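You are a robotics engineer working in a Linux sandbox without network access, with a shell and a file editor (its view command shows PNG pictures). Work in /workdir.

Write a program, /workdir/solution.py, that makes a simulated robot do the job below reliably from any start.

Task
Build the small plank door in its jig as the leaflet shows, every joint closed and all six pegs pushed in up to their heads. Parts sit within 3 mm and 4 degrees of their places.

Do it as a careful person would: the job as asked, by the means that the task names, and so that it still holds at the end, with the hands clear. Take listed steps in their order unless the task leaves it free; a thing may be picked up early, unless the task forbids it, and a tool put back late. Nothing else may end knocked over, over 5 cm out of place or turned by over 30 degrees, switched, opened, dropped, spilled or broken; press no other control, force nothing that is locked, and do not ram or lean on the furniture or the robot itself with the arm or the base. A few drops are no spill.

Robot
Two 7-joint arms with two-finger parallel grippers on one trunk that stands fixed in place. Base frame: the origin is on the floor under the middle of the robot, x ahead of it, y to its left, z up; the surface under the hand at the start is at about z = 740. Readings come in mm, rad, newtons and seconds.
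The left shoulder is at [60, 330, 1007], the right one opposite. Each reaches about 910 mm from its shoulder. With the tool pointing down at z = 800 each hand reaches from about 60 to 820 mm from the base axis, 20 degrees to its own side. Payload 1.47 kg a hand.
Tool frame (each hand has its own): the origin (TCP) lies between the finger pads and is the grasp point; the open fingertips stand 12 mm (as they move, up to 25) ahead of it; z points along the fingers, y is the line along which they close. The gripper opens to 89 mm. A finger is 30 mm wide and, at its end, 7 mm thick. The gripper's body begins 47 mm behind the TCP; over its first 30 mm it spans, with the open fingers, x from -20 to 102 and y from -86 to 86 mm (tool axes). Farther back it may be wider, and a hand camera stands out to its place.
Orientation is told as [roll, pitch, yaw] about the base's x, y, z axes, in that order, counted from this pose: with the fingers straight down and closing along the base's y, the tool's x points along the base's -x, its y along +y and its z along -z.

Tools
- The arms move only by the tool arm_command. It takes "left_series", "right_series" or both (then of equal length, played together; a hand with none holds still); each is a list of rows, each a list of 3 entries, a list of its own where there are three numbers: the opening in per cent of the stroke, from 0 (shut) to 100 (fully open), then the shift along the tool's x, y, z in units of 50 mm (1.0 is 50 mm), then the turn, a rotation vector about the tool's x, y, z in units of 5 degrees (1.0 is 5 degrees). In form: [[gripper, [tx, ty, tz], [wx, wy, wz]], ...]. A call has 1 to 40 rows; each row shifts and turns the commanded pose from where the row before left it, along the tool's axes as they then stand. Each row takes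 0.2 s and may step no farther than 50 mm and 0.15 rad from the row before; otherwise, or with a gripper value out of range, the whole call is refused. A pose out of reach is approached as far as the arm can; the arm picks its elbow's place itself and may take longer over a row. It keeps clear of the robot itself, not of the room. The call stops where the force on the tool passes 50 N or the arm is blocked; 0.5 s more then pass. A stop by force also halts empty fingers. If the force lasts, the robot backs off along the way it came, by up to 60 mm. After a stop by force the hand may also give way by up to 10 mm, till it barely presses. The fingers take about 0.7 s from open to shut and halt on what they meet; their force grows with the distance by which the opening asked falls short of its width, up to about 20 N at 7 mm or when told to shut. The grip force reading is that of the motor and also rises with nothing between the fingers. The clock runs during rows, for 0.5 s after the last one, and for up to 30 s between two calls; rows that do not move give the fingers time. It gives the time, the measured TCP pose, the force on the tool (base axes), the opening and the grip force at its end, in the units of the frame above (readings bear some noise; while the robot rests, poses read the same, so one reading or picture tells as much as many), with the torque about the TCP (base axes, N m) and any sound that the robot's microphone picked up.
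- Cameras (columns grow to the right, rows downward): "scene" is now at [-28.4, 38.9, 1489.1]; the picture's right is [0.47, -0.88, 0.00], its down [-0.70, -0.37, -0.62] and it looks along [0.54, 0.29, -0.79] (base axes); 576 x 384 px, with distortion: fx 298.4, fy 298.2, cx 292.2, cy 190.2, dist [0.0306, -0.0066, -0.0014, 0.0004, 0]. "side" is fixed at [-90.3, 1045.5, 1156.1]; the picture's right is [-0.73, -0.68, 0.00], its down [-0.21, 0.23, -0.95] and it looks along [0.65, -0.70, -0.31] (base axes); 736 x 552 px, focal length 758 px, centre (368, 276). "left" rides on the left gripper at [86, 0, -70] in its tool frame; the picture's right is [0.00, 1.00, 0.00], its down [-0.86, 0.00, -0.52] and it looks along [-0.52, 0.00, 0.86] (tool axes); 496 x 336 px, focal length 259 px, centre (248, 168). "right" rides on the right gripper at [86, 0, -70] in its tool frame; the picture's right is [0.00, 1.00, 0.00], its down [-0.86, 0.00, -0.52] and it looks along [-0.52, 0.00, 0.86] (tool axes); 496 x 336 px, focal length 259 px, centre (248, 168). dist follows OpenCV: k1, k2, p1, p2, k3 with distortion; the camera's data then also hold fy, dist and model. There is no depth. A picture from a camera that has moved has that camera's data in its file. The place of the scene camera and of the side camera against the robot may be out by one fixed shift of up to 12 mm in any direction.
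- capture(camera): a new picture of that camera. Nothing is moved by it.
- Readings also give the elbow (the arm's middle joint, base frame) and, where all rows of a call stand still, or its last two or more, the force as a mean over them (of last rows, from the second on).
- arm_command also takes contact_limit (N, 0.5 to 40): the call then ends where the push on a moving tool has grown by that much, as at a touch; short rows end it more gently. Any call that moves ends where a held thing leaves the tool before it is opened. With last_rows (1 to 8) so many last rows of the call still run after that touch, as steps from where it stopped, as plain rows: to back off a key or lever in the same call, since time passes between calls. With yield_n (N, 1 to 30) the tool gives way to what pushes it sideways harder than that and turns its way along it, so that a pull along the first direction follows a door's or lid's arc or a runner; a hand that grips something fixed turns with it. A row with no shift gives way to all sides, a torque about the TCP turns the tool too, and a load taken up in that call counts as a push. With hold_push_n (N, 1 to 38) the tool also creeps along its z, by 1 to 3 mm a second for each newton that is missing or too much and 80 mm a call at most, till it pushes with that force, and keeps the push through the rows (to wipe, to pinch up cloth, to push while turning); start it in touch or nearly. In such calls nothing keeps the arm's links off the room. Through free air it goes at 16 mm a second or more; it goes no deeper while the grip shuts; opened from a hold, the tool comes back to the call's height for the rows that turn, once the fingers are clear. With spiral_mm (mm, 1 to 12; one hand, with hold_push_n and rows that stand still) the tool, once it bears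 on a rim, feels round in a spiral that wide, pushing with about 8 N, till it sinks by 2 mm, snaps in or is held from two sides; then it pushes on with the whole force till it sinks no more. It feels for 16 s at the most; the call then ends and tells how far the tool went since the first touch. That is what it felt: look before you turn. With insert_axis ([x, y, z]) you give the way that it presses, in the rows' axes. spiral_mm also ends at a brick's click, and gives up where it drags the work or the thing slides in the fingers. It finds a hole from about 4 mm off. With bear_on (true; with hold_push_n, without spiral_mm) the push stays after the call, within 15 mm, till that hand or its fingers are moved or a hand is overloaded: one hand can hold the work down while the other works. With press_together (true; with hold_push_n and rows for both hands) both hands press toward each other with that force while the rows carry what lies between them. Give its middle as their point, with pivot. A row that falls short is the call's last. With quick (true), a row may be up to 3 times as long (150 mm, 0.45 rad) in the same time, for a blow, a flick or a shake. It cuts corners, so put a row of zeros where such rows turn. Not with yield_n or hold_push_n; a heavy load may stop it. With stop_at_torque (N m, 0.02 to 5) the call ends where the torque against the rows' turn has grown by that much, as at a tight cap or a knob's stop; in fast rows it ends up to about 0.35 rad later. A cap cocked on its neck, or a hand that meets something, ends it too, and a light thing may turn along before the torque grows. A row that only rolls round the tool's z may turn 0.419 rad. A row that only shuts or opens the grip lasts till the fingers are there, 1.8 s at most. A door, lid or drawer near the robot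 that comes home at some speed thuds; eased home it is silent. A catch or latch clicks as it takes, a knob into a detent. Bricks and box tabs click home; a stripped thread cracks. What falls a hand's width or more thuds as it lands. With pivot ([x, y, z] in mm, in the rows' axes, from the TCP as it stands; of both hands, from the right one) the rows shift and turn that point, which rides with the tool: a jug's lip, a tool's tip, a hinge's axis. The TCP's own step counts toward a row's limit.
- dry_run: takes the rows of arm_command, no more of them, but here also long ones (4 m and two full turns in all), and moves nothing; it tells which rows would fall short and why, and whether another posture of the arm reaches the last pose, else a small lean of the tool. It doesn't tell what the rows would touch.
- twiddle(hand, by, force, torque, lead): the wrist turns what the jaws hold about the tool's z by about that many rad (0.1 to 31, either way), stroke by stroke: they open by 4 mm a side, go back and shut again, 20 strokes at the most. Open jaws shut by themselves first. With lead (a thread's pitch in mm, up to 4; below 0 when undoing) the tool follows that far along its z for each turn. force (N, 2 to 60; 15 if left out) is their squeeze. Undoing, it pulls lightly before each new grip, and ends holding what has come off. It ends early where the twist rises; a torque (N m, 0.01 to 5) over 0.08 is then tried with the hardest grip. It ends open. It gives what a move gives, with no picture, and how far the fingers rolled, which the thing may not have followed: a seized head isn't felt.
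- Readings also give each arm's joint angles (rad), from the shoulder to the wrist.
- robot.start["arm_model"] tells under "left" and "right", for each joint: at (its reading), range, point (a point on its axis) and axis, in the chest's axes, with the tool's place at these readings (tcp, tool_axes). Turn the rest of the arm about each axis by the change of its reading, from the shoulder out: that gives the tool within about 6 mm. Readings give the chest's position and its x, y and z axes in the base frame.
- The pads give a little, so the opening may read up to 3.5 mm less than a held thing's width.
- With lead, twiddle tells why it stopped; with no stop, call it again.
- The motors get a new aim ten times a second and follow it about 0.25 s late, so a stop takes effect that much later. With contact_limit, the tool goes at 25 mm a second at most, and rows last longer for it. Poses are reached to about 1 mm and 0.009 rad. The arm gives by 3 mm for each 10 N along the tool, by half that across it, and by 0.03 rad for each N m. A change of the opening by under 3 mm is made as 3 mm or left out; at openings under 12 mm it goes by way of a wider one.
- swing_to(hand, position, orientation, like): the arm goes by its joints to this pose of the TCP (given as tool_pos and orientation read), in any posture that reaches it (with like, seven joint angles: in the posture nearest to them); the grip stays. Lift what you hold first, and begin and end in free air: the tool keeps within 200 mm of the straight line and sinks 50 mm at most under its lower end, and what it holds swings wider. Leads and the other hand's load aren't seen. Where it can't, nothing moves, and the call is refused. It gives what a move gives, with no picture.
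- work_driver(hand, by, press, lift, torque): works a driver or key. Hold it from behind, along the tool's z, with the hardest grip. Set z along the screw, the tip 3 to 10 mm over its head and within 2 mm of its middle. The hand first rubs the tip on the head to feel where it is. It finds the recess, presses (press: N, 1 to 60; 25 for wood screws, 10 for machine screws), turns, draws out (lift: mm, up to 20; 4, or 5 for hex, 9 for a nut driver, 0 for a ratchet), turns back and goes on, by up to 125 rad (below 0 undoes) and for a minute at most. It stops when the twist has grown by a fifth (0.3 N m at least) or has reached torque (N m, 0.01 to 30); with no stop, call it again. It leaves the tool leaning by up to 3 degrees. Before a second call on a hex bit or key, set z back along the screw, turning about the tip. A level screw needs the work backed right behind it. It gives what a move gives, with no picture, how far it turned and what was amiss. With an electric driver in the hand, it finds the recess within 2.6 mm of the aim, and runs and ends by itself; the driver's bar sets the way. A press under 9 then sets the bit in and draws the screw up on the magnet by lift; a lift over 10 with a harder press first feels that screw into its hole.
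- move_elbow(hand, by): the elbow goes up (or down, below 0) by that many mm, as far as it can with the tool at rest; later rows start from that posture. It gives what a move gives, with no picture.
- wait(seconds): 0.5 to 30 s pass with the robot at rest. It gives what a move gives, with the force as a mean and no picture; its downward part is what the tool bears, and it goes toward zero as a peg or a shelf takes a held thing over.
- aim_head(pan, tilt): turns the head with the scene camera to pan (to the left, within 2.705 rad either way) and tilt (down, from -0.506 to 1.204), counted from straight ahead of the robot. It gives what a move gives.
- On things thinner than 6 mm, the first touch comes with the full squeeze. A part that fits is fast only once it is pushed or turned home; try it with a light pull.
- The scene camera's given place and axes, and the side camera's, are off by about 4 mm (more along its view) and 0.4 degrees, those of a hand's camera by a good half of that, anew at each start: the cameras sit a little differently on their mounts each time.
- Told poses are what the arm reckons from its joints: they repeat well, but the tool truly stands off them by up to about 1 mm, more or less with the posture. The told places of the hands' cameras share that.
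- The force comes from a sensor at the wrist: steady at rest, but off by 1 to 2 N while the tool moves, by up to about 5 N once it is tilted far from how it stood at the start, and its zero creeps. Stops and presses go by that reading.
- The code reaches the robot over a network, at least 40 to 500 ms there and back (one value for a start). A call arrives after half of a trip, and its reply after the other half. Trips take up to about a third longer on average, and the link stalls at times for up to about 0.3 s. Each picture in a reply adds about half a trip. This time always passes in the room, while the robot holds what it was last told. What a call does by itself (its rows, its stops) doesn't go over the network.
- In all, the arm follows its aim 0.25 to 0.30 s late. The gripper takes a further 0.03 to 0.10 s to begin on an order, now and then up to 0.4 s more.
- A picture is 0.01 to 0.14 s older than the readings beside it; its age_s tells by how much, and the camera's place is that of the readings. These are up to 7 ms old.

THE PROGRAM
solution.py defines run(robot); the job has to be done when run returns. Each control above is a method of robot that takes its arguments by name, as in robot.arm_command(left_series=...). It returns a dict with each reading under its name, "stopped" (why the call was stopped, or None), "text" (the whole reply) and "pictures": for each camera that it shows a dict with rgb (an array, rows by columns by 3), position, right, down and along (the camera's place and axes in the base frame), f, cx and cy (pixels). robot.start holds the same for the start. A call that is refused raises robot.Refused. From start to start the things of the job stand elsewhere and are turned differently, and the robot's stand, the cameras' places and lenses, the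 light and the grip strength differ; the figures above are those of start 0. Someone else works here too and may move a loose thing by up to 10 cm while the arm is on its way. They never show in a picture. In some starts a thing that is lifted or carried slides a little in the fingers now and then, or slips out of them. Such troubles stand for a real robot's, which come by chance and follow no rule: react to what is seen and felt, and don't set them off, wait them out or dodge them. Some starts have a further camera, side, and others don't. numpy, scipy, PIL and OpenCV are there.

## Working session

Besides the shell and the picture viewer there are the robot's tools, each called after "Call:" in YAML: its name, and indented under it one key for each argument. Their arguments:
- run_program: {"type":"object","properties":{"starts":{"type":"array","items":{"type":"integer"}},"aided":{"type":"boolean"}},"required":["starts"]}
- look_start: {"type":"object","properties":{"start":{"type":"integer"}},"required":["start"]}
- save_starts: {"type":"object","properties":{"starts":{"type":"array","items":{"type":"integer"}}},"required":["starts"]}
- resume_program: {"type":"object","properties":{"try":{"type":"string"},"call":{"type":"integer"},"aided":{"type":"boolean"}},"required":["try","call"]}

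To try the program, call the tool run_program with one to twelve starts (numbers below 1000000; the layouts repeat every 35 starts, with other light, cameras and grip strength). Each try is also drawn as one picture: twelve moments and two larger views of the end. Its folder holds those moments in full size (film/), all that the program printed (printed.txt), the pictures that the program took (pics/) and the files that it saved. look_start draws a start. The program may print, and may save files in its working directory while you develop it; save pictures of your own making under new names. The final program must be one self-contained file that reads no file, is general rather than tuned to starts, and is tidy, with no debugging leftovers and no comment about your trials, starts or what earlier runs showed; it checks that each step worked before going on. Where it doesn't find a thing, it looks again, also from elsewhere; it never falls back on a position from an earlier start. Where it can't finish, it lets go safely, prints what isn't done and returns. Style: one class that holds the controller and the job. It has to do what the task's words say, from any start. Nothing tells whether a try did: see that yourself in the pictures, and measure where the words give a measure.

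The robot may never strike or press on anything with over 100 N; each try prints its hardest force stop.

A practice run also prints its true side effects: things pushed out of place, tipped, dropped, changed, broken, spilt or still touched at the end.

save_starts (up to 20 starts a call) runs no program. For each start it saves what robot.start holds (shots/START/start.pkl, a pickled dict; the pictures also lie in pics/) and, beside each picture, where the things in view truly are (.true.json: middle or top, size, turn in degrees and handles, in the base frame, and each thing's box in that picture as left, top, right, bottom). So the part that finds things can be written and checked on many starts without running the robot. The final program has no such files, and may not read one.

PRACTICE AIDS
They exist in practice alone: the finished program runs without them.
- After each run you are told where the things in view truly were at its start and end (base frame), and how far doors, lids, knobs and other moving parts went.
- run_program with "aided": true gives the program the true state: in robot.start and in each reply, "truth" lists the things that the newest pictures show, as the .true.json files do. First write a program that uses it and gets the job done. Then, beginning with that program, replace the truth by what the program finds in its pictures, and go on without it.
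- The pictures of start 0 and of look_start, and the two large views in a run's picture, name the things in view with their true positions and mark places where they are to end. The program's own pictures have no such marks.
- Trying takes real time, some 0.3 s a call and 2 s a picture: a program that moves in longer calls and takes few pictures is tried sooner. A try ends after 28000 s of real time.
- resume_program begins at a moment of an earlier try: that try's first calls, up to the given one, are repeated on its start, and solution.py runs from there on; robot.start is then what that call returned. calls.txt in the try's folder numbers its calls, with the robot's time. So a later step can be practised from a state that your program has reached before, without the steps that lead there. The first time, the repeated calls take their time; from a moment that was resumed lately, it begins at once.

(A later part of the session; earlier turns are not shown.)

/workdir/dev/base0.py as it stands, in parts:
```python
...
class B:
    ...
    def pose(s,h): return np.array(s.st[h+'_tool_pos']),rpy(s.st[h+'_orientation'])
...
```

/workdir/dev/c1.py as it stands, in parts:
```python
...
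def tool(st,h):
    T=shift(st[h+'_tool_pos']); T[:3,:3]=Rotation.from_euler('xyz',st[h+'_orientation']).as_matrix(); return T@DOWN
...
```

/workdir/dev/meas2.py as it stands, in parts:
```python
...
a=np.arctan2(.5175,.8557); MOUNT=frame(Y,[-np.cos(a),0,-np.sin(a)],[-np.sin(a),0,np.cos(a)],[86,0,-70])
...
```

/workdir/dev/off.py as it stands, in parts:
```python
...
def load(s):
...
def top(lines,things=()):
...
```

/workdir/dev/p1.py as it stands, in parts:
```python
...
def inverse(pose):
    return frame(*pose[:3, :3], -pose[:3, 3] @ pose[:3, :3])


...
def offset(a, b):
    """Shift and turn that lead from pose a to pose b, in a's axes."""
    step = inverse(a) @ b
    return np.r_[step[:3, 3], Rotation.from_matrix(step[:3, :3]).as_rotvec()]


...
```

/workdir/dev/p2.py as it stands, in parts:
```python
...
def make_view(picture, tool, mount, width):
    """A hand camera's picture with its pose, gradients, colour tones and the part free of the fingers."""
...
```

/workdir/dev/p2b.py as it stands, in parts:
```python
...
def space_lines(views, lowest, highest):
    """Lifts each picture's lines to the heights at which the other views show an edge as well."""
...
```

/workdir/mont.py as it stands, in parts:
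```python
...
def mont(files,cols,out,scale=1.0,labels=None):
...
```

```bash
cd /workdir && cat dev/p2.py dev/p2b.py dev/c1.py dev/c2.py dev/off.py mont.py
```

```text
# ---------------------------------------------------------------- pictures

def make_view(picture, tool, mount, width):
    """A hand camera's picture with its pose, gradients, colour tones and the part free of the fingers."""
    rgb = cv2.GaussianBlur(picture["rgb"].astype(np.float32), (0, 0), 0.6)
    grey = rgb.mean(2)
    view = Record(pose=mount, tool=tool, focal=picture["f"], rgb=picture["rgb"], blinds=[],
                  centre=np.array([picture["cx"], picture["cy"]]) - 0.5, size=np.array(grey.shape[::-1]))
    free = np.ones(grey.shape, np.float32)
    for low, high in hand_boxes(width)[:8]:
        corners = block(*zip(np.maximum(low - 2.5, (-99, -99, -60)), high + 2.5))
        cv2.fillConvexPoly(free, cv2.convexHull(project(view, corners)[0].astype(np.int32)), 0)
    warmth = cv2.GaussianBlur(np.log((rgb[..., 0] + 8) / (rgb[..., 2] + 8)), (0, 0), 0.8)
    lit = (grey > 0.7 * np.median(grey)) & (rgb.max(2) < 250)
    cast = float(np.percentile(warmth[lit], 20)) if lit.any() else 0.0
    tint = cv2.GaussianBlur(rgb[..., 0] - float(np.exp(cast)) * rgb[..., 2], (0, 0), 0.5)
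    level = cv2.GaussianBlur(grey, (0, 0), 3) + 20
    view.slopes = cv2.merge([cv2.Sobel(c, cv2.CV_32F, dx, 1 - dx, scale=1 / 8) for dx in (1, 0) for c in (grey, tint)])
    dx, dy = view.slopes[..., :2], view.slopes[..., 2:]
    contrast = norm(view.slopes, axis=2) + 1e-6
    weight = free / (contrast ** 2 + (0.035 * level) ** 2)
    view.grain = cv2.merge([(dx * dx - dy * dy).sum(2) * weight, 2 * (dx * dy).sum(2) * weight, free])
    view.tones = cv2.merge([grey, warmth - cast, level])
    view.pose = tool @ mount
    return view


def project(view, points):
    """Pixels of points, and whether they lie in the picture."""
    local = (points - view.pose[:3, 3]) @ view.pose[:3, :3]
    pixels = local[..., :2] * (view.focal / np.maximum(local[..., 2:], 1)) + view.centre
    return pixels, (local[..., 2] > 25) & (np.abs(pixels[..., 0] - view.size[0] / 2) < view.size[0] / 2 - 4) & (
        np.abs(pixels[..., 1] - view.size[1] / 2) < view.size[1] / 2 - 4)


def sample(image, pixels):
    flat = pixels.reshape(-1, 2).astype(np.float32)
    grid = np.zeros((len(flat) // 512 + 1, 512, 2), np.float32)
    grid.reshape(-1, 2)[:len(flat)] = flat
    values = cv2.remap(image, grid, None, cv2.INTER_LINEAR).reshape(-1, *image.shape[2:])
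    return values[:len(flat)].reshape(pixels.shape[:-1] + image.shape[2:])


def in_sight(view, points, things, own=None):
    pixels, seen = project(view, points)
    seen &= sample(view.grain, pixels)[:, 2] > 0.5
    for thing in [*view.blinds, *things, *([own] if own and all(t is not own for t in things) else [])]:
        if seen.any():
            back = inverse(thing.pose)
            seen[seen] = ~hides(thing.solid, apply(back, view.pose[:3, 3]), apply(back, points[seen]),
                                0.05 if thing is own else getattr(thing, "slack", 0.5))
    return seen


def visible_edges(view, thing, things):
    """The thing's outline and sharp creases as far as the view shows them."""
    edges = thing.solid.edges
    sight = unit(apply(inverse(thing.pose), view.pose[:3, 3]) - edges[:, :3])
    a, b = (edges[:, 6:9] * sight).sum(1), (edges[:, 9:12] * sight).sum(1)
    hollow = edges[:, 12] > 0.65
    keep = hollow | ((np.maximum(a, b) > 0.12) & ((edges[:, 12] < 0.35) | (a * b < 0)))
    edges = edges[keep & (np.abs((edges[:, 3:6] * sight).sum(1)) < 0.95)]
    return edges[in_sight(view, apply(thing.pose, edges[:, :3]), things, thing)]


def match_edges(view, pose, edges, reach):
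    """For each model edge point: how far the picture's edge lies beside it, and how that moves with the pose."""
    relative = inverse(view.pose) @ pose
    local, along = apply(relative, edges[:, :3]), edges[:, 3:6] @ relative[:3, :3].T
    depth = np.maximum(local[:, 2:], 1)
    ray = local[:, :2] / depth
    tangent = unit(along[:, :2] - ray * along[:, 2:])
    normal = tangent[:, ::-1] * (1, -1)
    pixels = ray * view.focal + view.centre
    steps = np.arange(-np.ceil(reach) - 1, np.ceil(reach) + 2)
    slopes = sample(view.slopes, pixels[:, None] + steps[:, None] * normal[:, None])
    across, lengthwise = (norm(slopes[..., :2] * d[:, None, :1] + slopes[..., 2:] * d[:, None, 1:], axis=2)
                          for d in (normal, tangent))
    before, here, after = across[:, :-2], across[:, 1:-1], across[:, 2:]
    contrast = here / (sample(view.tones, pixels)[:, 2:] + 1)
    peak = (here >= before) & (here > after) & (here > 1.8 * lengthwise[:, 1:-1]) & (contrast > 0.012)
    gap = steps[1:-1] + np.clip(0.5 * (after - before) / np.maximum(2 * here - before - after, 1e-6), -0.5, 0.5)
    strength = peak * contrast / (contrast + 0.03)
    best = np.arange(len(edges)), (strength * np.exp(-(gap / reach) ** 2)).argmax(1)
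    pull = np.c_[normal, -(normal * ray).sum(1)] * view.focal / depth
    own_pull = pull @ relative[:3, :3]
    return Record(gap=gap[best], strength=strength[best], scale=view.focal / depth[:, 0],
                  by_thing=np.c_[own_pull, np.cross(edges[:, :3], own_pull)],
                  by_camera=-np.c_[pull, np.cross(local, pull)])


def match_weights(match, reach):
    return 0.5 * match.strength / (1 + (match.gap / (0.35 * reach)) ** 2) ** 2


def refine(thing, views, things, spread, reaches=(5, 3, 2, 1.5)):
    """Moves the thing's pose onto its edges in the views; spread is the doubt along and about its axes."""
    first, stiffness = thing.pose, 1 / np.square(np.maximum(spread, 1e-5))
    for stage, reach in enumerate(reaches):
        if stage % 2 == 0:
            seen = [(v, e) for v in views for e in [visible_edges(v, thing, things)] if len(e) > 3]
        for _ in range(2):
            matrix, vector = np.diag(stiffness), stiffness * offset(thing.pose, first)
            for view, edges in seen:
                match = match_edges(view, thing.pose, edges, reach)
                weighted = match.by_thing.T * match_weights(match, reach)
                matrix += weighted @ match.by_thing
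                vector += weighted @ match.gap
            thing.pose = nudge(thing.pose, np.linalg.solve(matrix, vector))
    return thing


# ---------------------------------------------------------------- finding things

def picture_lines(view):
    """Straight edges in a picture, as pairs of pixels."""
    if not hasattr(view, "lines"):
        red, blue = (view.rgb[..., c].astype(np.float32) for c in (0, 2))
        detector, lines = cv2.createLineSegmentDetector(), []
        for layer in (1.8 * red - 0.9 * blue, blue):
            found = detector.detect(np.clip(layer * 135 / max(np.median(layer), 30), 0, 255).astype(np.uint8))[0]
            lines += [] if found is None else list(found.reshape(-1, 2, 2))
        view.lines = distinct_lines(np.array(lines, float).reshape(-1, 2, 2), 22, 3)[0]
    return view.lines


def distinct_lines(lines, shortest, tolerance):
    """Drops short lines and repeats of earlier ones; gives the rest and how often each came."""
    lines = lines[norm(lines[:, 1] - lines[:, 0], axis=1) > shortest]
    flat = lines.reshape(-1, 2 * lines.shape[2])
    tree = cKDTree(np.r_[flat, lines[:, ::-1].reshape(flat.shape)])
    counts, taken = np.zeros(len(lines), int), np.zeros(len(lines), bool)
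    for i, near in enumerate(tree.query_ball_point(flat, tolerance * 1.4)):
        if not taken[i]:
            counts[i] = len(near)
            taken[np.array(near) % len(lines)] = True
    return lines[counts > 0], counts[counts > 0]


def space_lines(views, lowest, highest):
    """Lifts each picture's lines to the heights at which the other views show an edge as well."""
    share, levels, result = np.linspace(0.06, 0.94, 7), 100, []
    first, last = (g.ravel() for g in np.meshgrid(*[np.arange(levels)] * 2))
    slanted = np.rint(first[:, None] + (last - first)[:, None] * share).astype(int) + levels * np.arange(len(share))
    for view in views:
        eye, lines = view.pose[:3, 3], picture_lines(view)
        rays = np.concatenate([(lines - view.centre) / view.focal, np.ones((len(lines), 2, 1))], 2) @ view.pose[:3, :3].T
        rays /= np.maximum(-rays[..., 2:], 1e-3)
        rays = rays[(norm(rays, axis=2).max(1) < 2) & in_sight(view, eye + rays.mean(1) * (eye[2] - lowest), [])]
        drops = 1 / np.linspace(1 / (eye[2] - lowest), 1 / max(eye[2] - highest, 0.45 * (eye[2] - lowest)), levels)
        along = rays[:, 1] - rays[:, 0]
        spots = ((rays[:, :1] + along[:, None] * share[:, None])[:, :, None] * drops[:, None]).astype(np.float32)
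        votes, voters = np.zeros(spots.shape[:-1], np.float32), np.zeros(spots.shape[:-1], np.float32)
        for other in sorted(views, key=lambda v: norm(v.pose[:3, 3] - eye))[1:9]:
            pixels, inside = project(other, eye + spots)
            normal = unit(pixels[:, -1:] - pixels[:, :1])[..., ::-1].astype(np.float32) * np.float32((1, -1))
            grain = sample(view.grain, pixels)
            double = normal[..., 0] ** 2 - normal[..., 1] ** 2, 2 * normal[..., 0] * normal[..., 1]
            votes += inside * np.maximum(grain[..., 0] * double[0] + grain[..., 1] * double[1], 0)
            voters += inside * grain[..., 2]
        support = (votes / (voters + 1.5)).reshape(len(rays), len(share) * levels)
        totals = sum(support[:, column] for column in slanted.T) / len(share)
        for ray, total in zip(rays, totals):
            best = total.argmax()
            if total[best] > 0.2:
                result.append((total[best], eye + ray * drops[[first[best], last[best]], None]))
    result.sort(key=lambda r: -r[0])
    return distinct_lines(np.array([r[1] for r in result]).reshape(-1, 2, 3), 20, 3)[0]


import pickle,time
DOWN=np.diag([-1.,1,-1,1])
LENS=np.arctan2(.5175,.8557); MOUNT=frame(Y,[-np.cos(LENS),0,-np.sin(LENS)],[-np.sin(LENS),0,np.cos(LENS)],[86,0,-70])
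def tool(st,h):
    T=shift(st[h+'_tool_pos']); T[:3,:3]=Rotation.from_euler('xyz',st[h+'_orientation']).as_matrix(); return T@DOWN
class C:
    def __init__(s,r): s.r=r; s.st=r.start; s.aim={h:tool(s.st,h) for h in('left','right')}; s.g=100; s.log=[]
    def rows(s,h,path,step=45,rs=.14):
        out=[];a=s.aim[h]
        for b in path:
            d=offset(a,b); n=int(max(1,np.ceil(norm(d[:3])/step),np.ceil(norm(d[3:])/rs))); p=a
            for i in range(1,n+1):
                q=nudge(a,d*i/n); e=offset(p,q); out.append([s.g,(e[:3]/50).tolist(),(np.degrees(e[3:])/5).tolist()]); p=q
            a=b
        return out
    def go(s,path,h='left',**k):
        rows=s.rows(h,path)+[[s.g,[0,0,0],[0,0,0]]]
        for i in range(0,len(rows),40): s.st=s.r.arm_command(**{h+'_series':rows[i:i+40]},**k)
        s.aim[h]=path[-1]; e=offset(tool(s.st,h),path[-1])
        print(np.round(path[-1][:3,3]),'err %.1f %.3f'%(norm(e[:3]),norm(e[3:])),s.st['stopped'],s.st[h+'_joint angles'],s.st['time'])
    def snap(s):
        o=s.r.capture(camera='left'); s.log.append((o['pictures']['left'],{k:v for k,v in s.st.items() if k.startswith('left')}))
    def dry(s,name,path):
        t=time.time(); o=s.r.dry_run(left_series=s.rows('left',path,400,.8)); print('DRY',name,o['text'][:330],'%.1f'%(time.time()-t),[k for k in o if k not in('stopped','text','pictures')])
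def P(p,yaw,pitch=0,roll=0): return shift(p)@turn(X*np.radians(roll))@turn(-Y*np.radians(pitch))@turn(Z*np.radians(yaw))@DOWN
def CP(c,*a):
    T=P([0,0,0],*a); return shift(np.array(c)-(T@MOUNT)[:3,3])@T
def run(robot):
    c=C(robot); t0=time.time()
    c.log.append((robot.start['pictures']['left'],{k:v for k,v in c.st.items() if k.startswith('left')}))
    c.go([P([300,-480,1080],-40)],'right')
    for cam,a in [((400,400,1110),(-20,0)),((520,560,1100),(-90,0,15)),((520,320,1100),(-90,0,15))]:
        c.go([CP(cam,*a)]); c.snap()
    ys=[-60,110,280,450,620,790]
    for k,(x,pitch) in enumerate([(500,8),(630,22),(760,31)]):
        for y in ys[::(-1)**k]:
            c.go([CP((x,y+(60 if k==1 and y<700 else 0),1090 if k<2 else 1110),-180,pitch)]); c.snap()
    for cam,a in [((600,480,1060),(-260,0,-15)),((560,200,1060),(-270,0,-15))]:
        c.go([CP(cam,*a)]); c.snap()
    pickle.dump(c.log,open('survey.pkl','wb'))
    if DRY:
        c.go([P([520,300,1050],-180)])
        for x in (522,672):
            for y in (75,290,505):
                for pitch in (60,90): c.dry((x,y,pitch),[P([x-15,y,960],-180,pitch),P([x-15,y,870],-180,pitch)])
        for x in (350,500):
            for y in (-118,680): c.dry(('peg',x,y),[P([x-15,y,900],-180,50),P([x-15,y,772],-180,50),P([x-55,y,772],-180,50)])
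        for x in (500,650):
            for y in (75,290,505): c.dry(('hole',x,y),[P([x-55,y,960],-180,50),P([x-15,y,960],-180,50),P([x-55,y,792],-180,50)])
        c.go([P([507,290,1050],-180,80)]); c.go([P([507,75,1000],-180,80)]); c.go([P([507,505,1000],-180,80)]); c.go([P([507,505,1050],-180,0)])
    print(time.time()-t0,t0%1000,' '*2600)
def run(robot):
    c=C(robot); t0=time.time(); arm=make_arm(robot.start,'left')
    def swing(T,q):
        r=arm_follow(arm,np.array([q],float),T,20); t=time.time(); t1=c.st['time']
        try: c.st=robot.swing_to(hand='left',position=T[:3,3].tolist(),orientation=Rotation.from_matrix((T@DOWN)[:3,:3]).as_euler('xyz').tolist(),like=r.angles[0].tolist())
        except robot.Refused as e: print('REF',e); c.go([T]); return
        c.aim['left']=T
        print('swing',r.angles[0].round(2),c.st['left_joint angles'],offset(tool(c.st,'left'),T).round(3),c.st['time']-t1,time.time()-t,c.st['text'].split('\n')[-1])
    c.log.append((robot.start['pictures']['left'],{k:v for k,v in c.st.items() if k.startswith('left')}))
    c.go([P([300,-480,1080],-40)],'right')
    for cam,a in [((400,400,1110),(-20,0)),((520,560,1100),(-90,0,15)),((520,320,1100),(-90,0,15))]:
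        c.go([CP(cam,*a)]); c.snap()
    swing(CP((500,-60,1090),-180,8),[.8,0,0,1.8,0,1.2,.8])
    ys=[-60,110,280,450,620,790]
    for k,(x,pitch) in enumerate([(500,8),(630,22),(760,31)]):
        for y in ys[::(-1)**k]:
            c.go([CP((x-40*(k==2 and y>700),y+(60 if k==1 and y<700 else 0),1090 if k<2 else 1110),-180,pitch)]); c.snap()
    for cam,a in [((600,480,1060),(-260,0,-15)),((560,200,1060),(-270,0,-15))]:
        c.go([CP(cam,*a)]); c.snap()
    swing(CP((430,450,1040),-15,0),[-.3,0,0,1.8,0,1.2,2.6]); c.snap()
    c.go([CP((400,450,1000),-15,20)]); c.snap()
    pickle.dump(c.log,open('survey.pkl','wb'))
    print(time.time()-t0,t0%1000,' '*2600)
import os; os.environ['OPENBLAS_NUM_THREADS']='1'
import sys,glob,json; sys.path.insert(0,'/workdir'); from mont import mont
for f in('p1','p3','p3b','p2','p2b','c1'): exec(compile(open(f'/workdir/dev/{f}.py').read(),f'/workdir/dev/{f}.py','exec'))
np.set_printoptions(suppress=True,linewidth=200,precision=2)
def load(s):
    L=pickle.load(open(sorted(glob.glob(f'/workdir/runs/*_start{s}/survey.pkl'))[-1],'rb'))
    V=[]
    for p,st in L:
        right,along=unit(np.array(p['right'])),unit(np.array(p['along'])); down=unit(np.cross(along,right))
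        cam=frame(np.cross(down,along),down,along,p['position'])
        if not V: M=inverse(tool(st,'left'))@cam
        V.append(make_view(p,cam@inverse(M),M,st['left_grip_width'])); V[-1].told=inverse(tool(st,'left'))@cam
    return V
def draw(view,things,s=2,only=None):
    im=cv2.resize(view.rgb[...,::-1],None,fx=s,fy=s,interpolation=cv2.INTER_CUBIC)
    for t in only or things:
        e=visible_edges(view,t,things)
        for p in project(view,apply(t.pose,e[:,:3]))[0]: cv2.circle(im,tuple((((p+.5)*s-.5)*16).astype(int)),14,(0,0,255),-1,cv2.LINE_AA,4)
    return im
def top(lines,things=()):
    im=np.zeros((520,900,3),np.uint8); f=lambda p:(int((920-p[1])*.72*16),int((980-p[0])*.72*16))
    for t in things:
        for p in apply(t.pose,t.solid.edges[:,:3]): cv2.circle(im,f(p),12,(255,255,255),-1,cv2.LINE_AA,4)
    for l in lines:
        c=cv2.applyColorMap(np.uint8([[np.clip((l[:,2].mean()-725)*2,0,255)]]),cv2.COLORMAP_TURBO)[0,0].tolist()
        cv2.line(im,f(l[0]),f(l[1]),c,1,cv2.LINE_AA,4)
    return im
import cv2,numpy as np,sys
def mont(files,cols,out,scale=1.0,labels=None):
    ims=[cv2.imread(f) if isinstance(f,str) else f for f in files]
    ims=[cv2.resize(i,None,fx=scale,fy=scale,interpolation=cv2.INTER_AREA if scale<1 else cv2.INTER_CUBIC) for i in ims]
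    h=max(i.shape[0] for i in ims);w=max(i.shape[1] for i in ims)
    rows=(len(ims)+cols-1)//cols
    M=np.zeros((rows*h,cols*w,3),np.uint8)
    for k,i in enumerate(ims):
        M[k//cols*h:k//cols*h+i.shape[0],k%cols*w:k%cols*w+i.shape[1]]=i
        if labels: cv2.putText(M,str(labels[k]),(k%cols*w+5,k//cols*h+20),0,0.7,(0,0,255),2)
    cv2.imwrite(out,M)
if __name__=='__main__':
    import os
    mont(sys.argv[4:],int(sys.argv[2]),sys.argv[1],float(sys.argv[3]),[os.path.basename(f)[:-4] for f in sys.argv[4:]])
```

View /workdir/start0/pics/000_side.png

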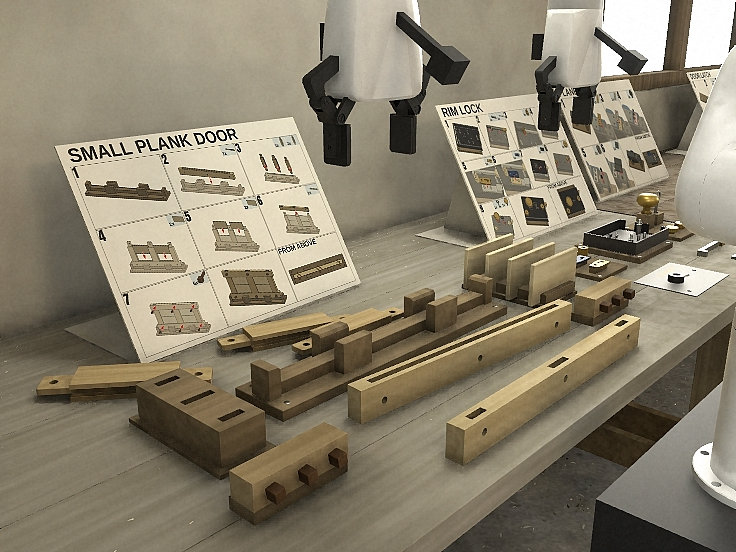

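```bash
cd /workdir && cat dev/t2.py dump.py; cat > dev/t3.py <<'E'
exec(open('/workdir/dev/off.py').read())
V=load(7)
mont([v.rgb[...,::-1].copy() for v in V[:24]],6,'/workdir/view/a.png',0.62,list(range(24)))
for v in V: print(offset(MOUNT,v.told)*[1,1,1,1e3,1e3,1e3], (v.pose[:3,:3]@offset(MOUNT,v.told)[:3]))
E
python3 dev/t3.py
```

```text
from off import *
ims=[]
for s in (7,23,4,11):
    t=time.time(); V=load(s); t1=time.time(); L=space_lines(V[4:22],735,920); print(len(L),t1-t,time.time()-t1)
    print([offset(MOUNT,v.told)*[1,1,1,57,57,57] for v in V[::9]])
    ims.append(top(L))
mont(ims,2,'/workdir/view/a.png')
import pickle,json,glob,os
for s in range(35):
    d=pickle.load(open(f'shots/{s}/start.pkl','rb'))
    if s==1:
        for k,v in d.items():
            if k!='pictures': print(k,v)
        for k,v in d['pictures'].items(): print(k,{a:b for a,b in v.items() if a!='rgb'})
    print('==',s,d['left_tool_pos'],d['right_tool_pos'],d['chest position'] if 'chest position' in d else '',list(d['pictures']))
    f=f'shots/{s}/pics/000_scene.true.json'
    if os.path.exists(f):
        T=json.load(open(f))['things']
        seen={}
        for t in T:
            seen[t['name']]=seen.get(t['name'],0)+1
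            if t['name'] in('door board',) and seen[t['name']]>1: continue
            if t['name'] in('oak peg',) and seen[t['name']] not in (2,5): continue
            print('   ',t['name'],t['centre'],t['size'],t['yaw'],t['tilt'],t['foot_top_z'])
[-1.57  0.27 -0.07  0.45 -1.22 -1.17] [ 0.2  -1.57  0.2 ]
[-1.37  0.48  0.29 -0.8  -1.28 -1.16] [ 0.06 -1.48  0.  ]
[-0.4   1.93  0.36 -0.74  0.2  -2.16] [-0.4  -1.96  0.19]
[-0.3   1.83  0.4  -1.23  0.4  -2.84] [-0.3  -1.87  0.12]
[ 1.27  0.3   0.04 -0.21  1.4  -0.51] [-0.29 -1.27  0.09]
[ 1.75  0.47 -0.1  -0.09  0.77  0.32] [-0.39 -1.75  0.29]
[ 1.51  0.43 -0.01 -0.84  0.85 -2.09] [-0.39 -1.51  0.18]
[ 1.72  0.37  0.39 -0.31  2.07  1.03] [-0.49 -1.72 -0.21]
[ 1.17  0.86  0.5   0.36  2.66 -1.65] [-0.99 -1.17 -0.11]
[ 1.74  0.59  0.37 -0.62  2.24 -0.6 ] [-0.69 -1.74 -0.11]
[ 2.06  0.8   0.04  2.03  1.32 -1.08] [-0.8  -2.06  0.1 ]
[ 1.56  0.81  0.04 -0.09  1.92 -1.91] [-0.8  -1.56  0.09]
[ 1.16  0.4   0.08 -0.38  3.02 -1.22] [-0.4  -1.16 -0.01]
[ 1.18  0.78  0.25 -0.38  1.76 -2.07] [-0.81 -1.18 -0.12]
[ 0.94  0.6   0.12 -0.06  3.18 -0.95] [-0.61 -0.94 -0.02]
[ 1.34  0.69  0.23  0.55  3.08 -1.4 ] [-0.71 -1.34 -0.12]
[ 0.87  0.47  0.52 -0.68  1.02 -2.49] [-0.48 -0.87 -0.52]
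[ 1.74  0.98 -0.05  1.62  1.71 -1.18] [-0.98 -1.74  0.06]
[ 1.42  0.68  0.12 -0.38  2.2   0.42] [-0.68 -1.42 -0.11]
[ 1.82  0.38  0.12 -0.38  1.8   0.22] [-0.38 -1.82 -0.11]
[ 1.34  0.67  0.32 -0.18  1.31 -1.29] [-0.68 -1.34 -0.32]
[ 1.3   0.58  0.48 -0.18  2.42  0.15] [-0.58 -1.3  -0.48]
[-0.09 -1.02 -0.14  1.27  2.03 -0.09] [ 0.26 -0.99 -0.16]
[-0.25 -0.39 -0.33  3.22  1.34 -0.92] [ 0.25 -0.46  0.22]
[-1.26  0.44  0.47  0.43 -1.04 -1.33] [ 0.27 -1.37 -0.17]
[-1.44  0.33  0.26  0.57 -1.02 -2.73] [ 0.04 -1.49 -0.04]
```

View /workdir/view/a.png

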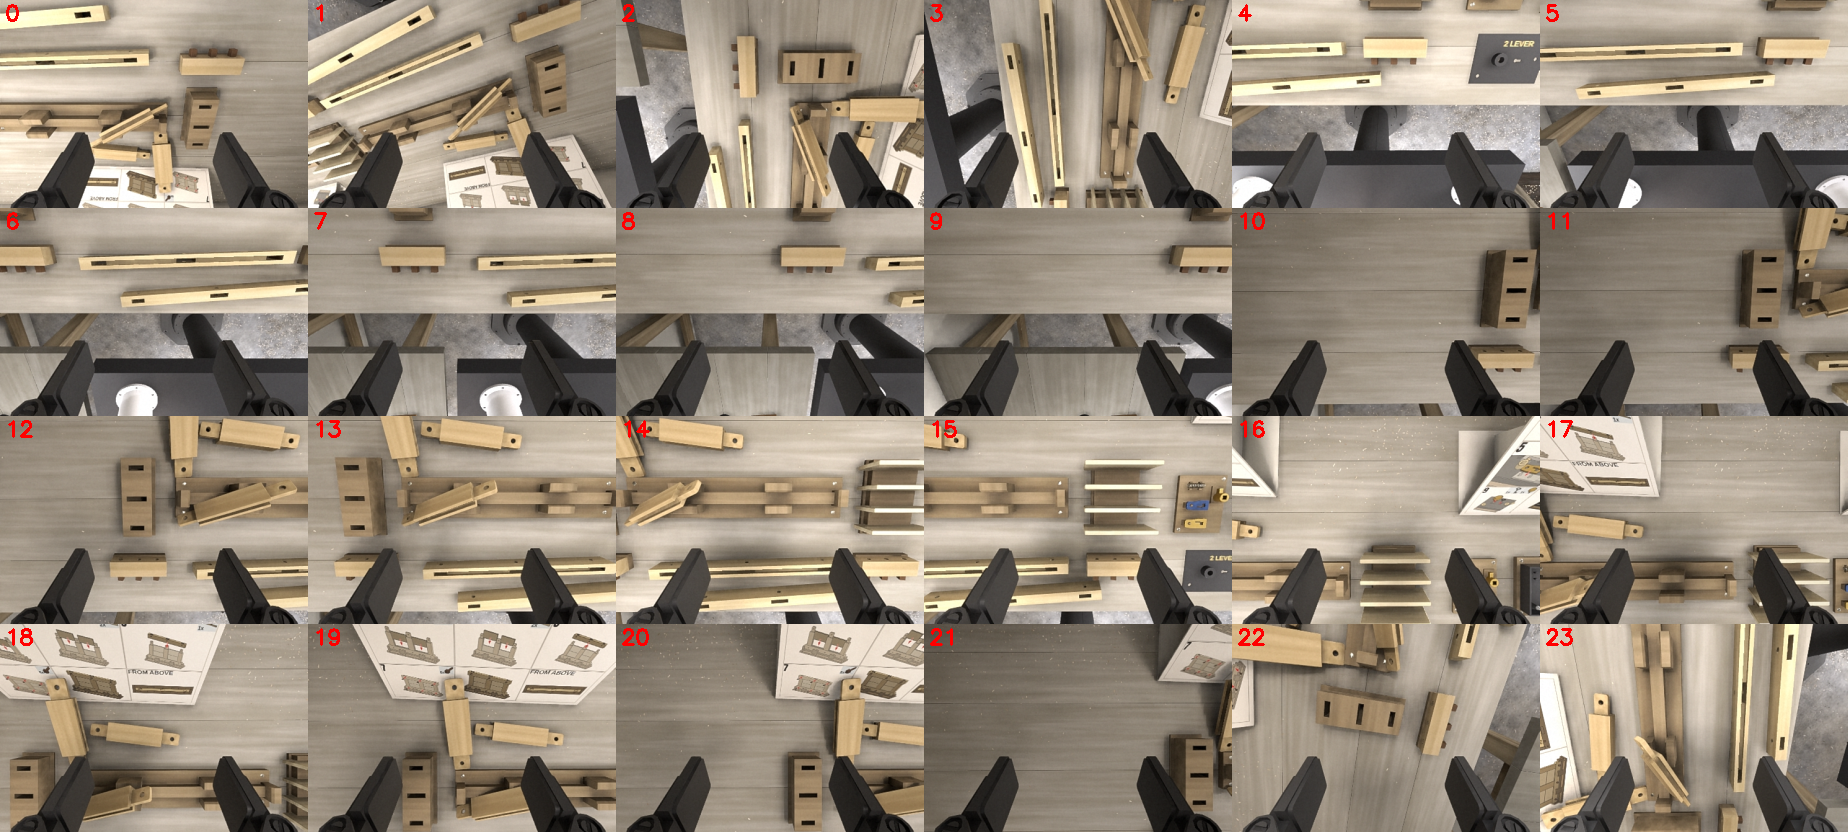

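```bash
cd /workdir && sed -i 's/grain = sample(view.grain, pixels)/grain = sample(other.grain, pixels)/' dev/p2b.py && python3 - <<'E'
import re
s=open('/workdir/dev/off.py').read()
s=s.replace("""        if not V: M=inverse(tool(st,'left'))@cam
        V.append(make_view(p,cam@inverse(M),M,st['left_grip_width'])); V[-1].told=inverse(tool(st,'left'))@cam""","""        V.append(make_view(p,tool(st,'left'),MOUNT,st['left_grip_width'])); V[-1].told=cam""")
open('/workdir/dev/off.py','w').write(s)
E
cat > dev/t2.py <<'E'
from off import *
ims=[]
for s in (7,23,4,11):
    t=time.time(); V=load(s); t1=time.time(); L=space_lines(V[4:22],735,920); print(len(L),t1-t,time.time()-t1)
    ims.append(top(L))
mont(ims,2,'/workdir/view/a.png')
E
cd dev && python3 t2.py; cat meas2.py | head -80; cat ../shots/7/pics/000_scene.true.json | head -c 1500
```

```text
1779 1.0700023174285889 1.8778119087219238
1716 1.230431318283081 1.804924488067627
1880 1.0725038051605225 2.0894429683685303
1658 1.0783379077911377 1.7231037616729736
from meas import *
import meas
P.update(pitch=162,me=26,mm=36,hr=3.7,jl=440,sy1=214,jz=8,bz=24,cy0=60,cy1=110,cz=56,cc=2.5,cx1=26,pl=120,gd=10,rw=90,rbw=80,rl=164)
S=build(P)
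TH[5].pose=shift(622,291,740); TH[8].pose=shift(622,591,740)
def fingers(w,tip): return make_solid('f',[block(34,(s*(w/2-2),s*(w/2+10)),(tip-30,tip+3)) for s in(-1,1)]+[block(36,(s*(w/2-2),s*(w/2+15)),(tip-55,tip-14)) for s in(-1,1)]+[block(36,(s*(w/2-2),s*(w/2+45)),(tip-85,tip-40)) for s in(-1,1)])
a=np.arctan2(.5175,.8557); MOUNT=frame(Y,[-np.cos(a),0,-np.sin(a)],[-np.sin(a),0,np.cos(a)],[86,0,-70])
F=fingers(88.8,12)
cal=np.eye(4); keys=list(P); P0=dict(P); cc=np.zeros(2)
for it,reach in enumerate((10,10,8,8,6,6,5,4,4,3,3,2.5,2,2,1.5,1.5,1.5,1.5)):
    S=build(P)
    if it%4==0 or any(len(S[k].edges)!=len(D[k]) for k in S):
        D={k:np.zeros((len(S[k].edges),3,len(keys))) for k in S}
        for j,k in enumerate(keys):
            S2=build({**P,k:P[k]+2e-3})
            for n in S:
                if len(S2[n].edges)==len(S[n].edges):
                    d=(S2[n].edges[:,:3]-S[n].edges[:,:3])/2e-3; d[norm(d,axis=1)>5]=0; D[n][:,:,j]=d
    for k in S: S[k].edges=np.c_[S[k].edges,np.arange(len(S[k].edges))]
    for t in TH: t.solid=S[t.k]
    n=len(keys)+6+6*len(TH); H=np.zeros((n,n)); g=np.zeros(n); res=[]
    for v in V:
        v.pose=v.p0@cal; v.blinds=[Record(solid=F,pose=v.p0@inverse(MOUNT))]
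        for ti,t in enumerate(TH):
            if t.moved and v.late: continue
            e=visible_edges(v,t,TH)
            if len(e)<3: continue
            m=match_edges(v,t.pose,e,reach); J=np.zeros((len(e),n))
            J[:,:len(keys)]=np.einsum('ni,nij->nj',m.by_thing[:,:3],D[t.k][e[:,-1].astype(int)])
            J[:,len(keys):len(keys)+6]=m.by_camera; o=len(keys)+6+6*ti; J[:,o:o+6]=m.by_thing
            w=match_weights(m,reach); H+=J.T*w@J; g+=J.T*w@m.gap; res+=list(m.gap[m.strength>0])
    pr=np.r_[np.ones(len(keys))*.1,np.ones(6)*.01,np.tile([.01,.01,.01,10,10,10],len(TH))]
    for ti in range(5,10): o=len(keys)+6+6*ti; pr[o+2]=1e3; pr[o+3:o+5]=1e8
    d=np.linalg.solve(H+np.diag(pr),g)
    for j,k in enumerate(keys): P[k]+=d[j]
    P['cc']=max(P['cc'],1); P['cch']=max(P['cch'],1)
    cal=nudge(cal,d[len(keys):len(keys)+6])
    for ti,t in enumerate(TH): o=len(keys)+6+6*ti; t.pose=nudge(t.pose,d[o:o+6])
print(np.median(np.abs(res)),'cal',offset(np.eye(4),cal)*[1,1,1,57.3,57.3,57.3])
print({k:round(float(v),1) for k,v in P.items()})
for t in TH: print(t.k,t.pose[:3,3],np.degrees(Rotation.from_matrix(t.pose[:3,:3]).as_rotvec()))
mont([draw(V[i],TH,1.9) for i in (3,5,28,29)],2,'/workdir/view/a.png',1)
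{"time_s": 0.0, "things": [{"name": "door stile", "centre": [471.0, 218.0, 760.0], "size": [400.0, 22.0, 40.0], "yaw": -88.0, "tilt": 0, "foot_top_z": [740.0, 780.0], "box": [225, 189, 338, 225]}, {"name": "door stile", "centre": [404.0, 147.0, 760.0], "size": [400.0, 22.0, 40.0], "yaw": -86.0, "tilt": 180, "foot_top_z": [740.0, 780.0], "box": [234, 211, 357, 246]}, {"name": "end rail", "centre": [610.0, 371.0, 796.0], "size": [40.0, 22.0, 198.0], "yaw": -180.0, "tilt": 71, "foot_top_z": [744.0, 849.0], "box": [229, 155, 279, 172]}, {"name": "middle rail", "centre": [759.0, 454.0, 775.0], "size": [50.0, 22.0, 198.0], "yaw": 95.0, "tilt": 71, "foot_top_z": [732.0, 817.0], "box": [239, 119, 259, 160]}, {"name": "end rail", "centre": [744.0, 319.0, 751.0], "size": [40.0, 22.0, 198.0], "yaw": -7.0, "tilt": 90, "foot_top_z": [740.0, 762.0], "box": [256, 144, 300, 161]}, {"name": "door board", "centre": [562.0, -80.0, 781.0], "size": [132.0, 8.0, 66.0], "yaw": -90.0, "tilt": 0, "foot_top_z": [748.0, 814.0], "box": [350, 192, 394, 213]}, {"name": "door board", "centre": [602.0, -80.0, 781.0], "size": [132.0, 8.0, 66.0], "yaw": -90.0, "tilt": 0, "foot_top_z": [748.0, 814.0], "box": [352, 184, 394, 201]}, {"name": "door board", "centre": [642.0, -80.0, 781.0], "size": [132.0, 8.0, 66.0], "yaw": -90.0, "tilt": 0, "foot_top_z": [748.0, 814.0], "box": [353, 176, 394, 192]}, {"name": "door board", "centre": [682.0, -80.0, 781.0], "size": [132.0, 8.0, 66.0], "yaw": -90.0, "tilt": 0, "foot_
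```

View /workdir/view/a.png

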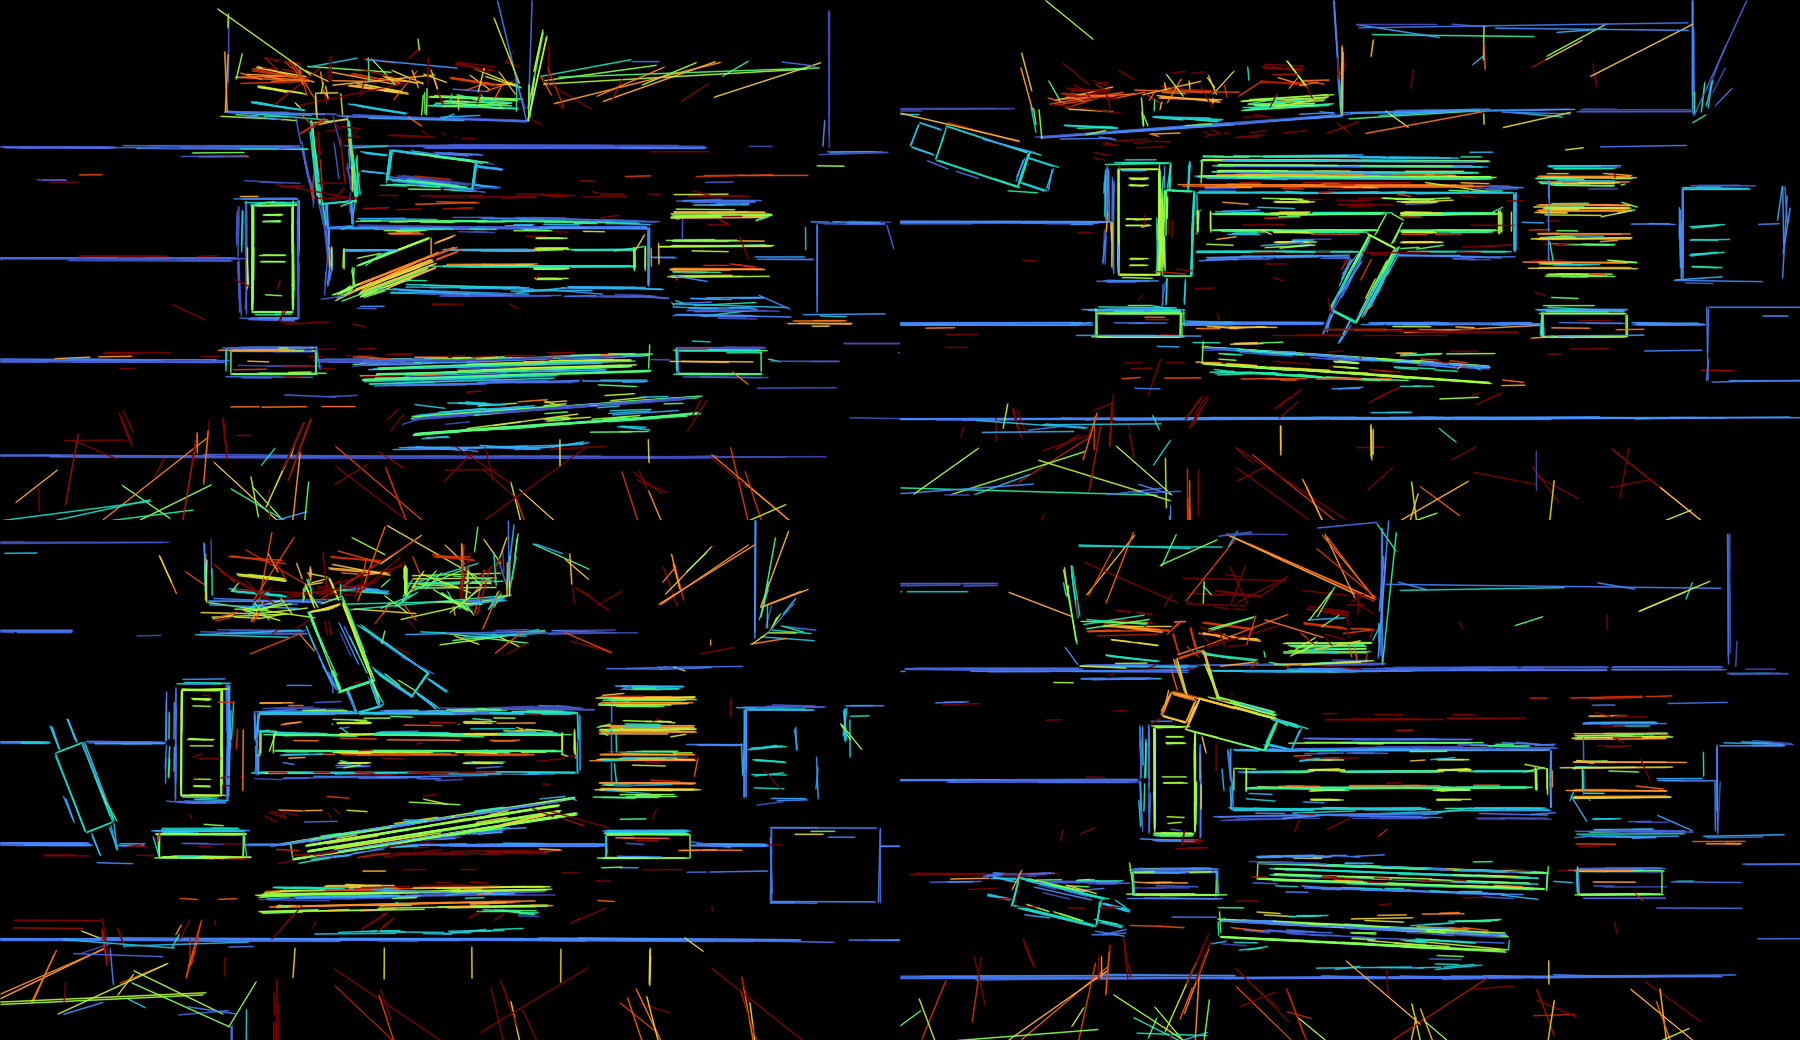

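```bash
cd /workdir/dev && cat > t3.py <<'E'
from off import *
ims=[]
for s in (0,3,4,7,8,11,19,21,23,25,28,34):
    V=load(s); v=V[14 if s%2 else 12]
    w=v.tones[...,1]
    ims+= [v.rgb[...,::-1].copy(), cv2.applyColorMap(np.uint8(np.clip((w+.2)*255,0,255)),cv2.COLORMAP_TURBO)]
mont(ims,6,'/workdir/view/a.png',0.6)
E
python3 t3.py
```

```text
(no output)
```

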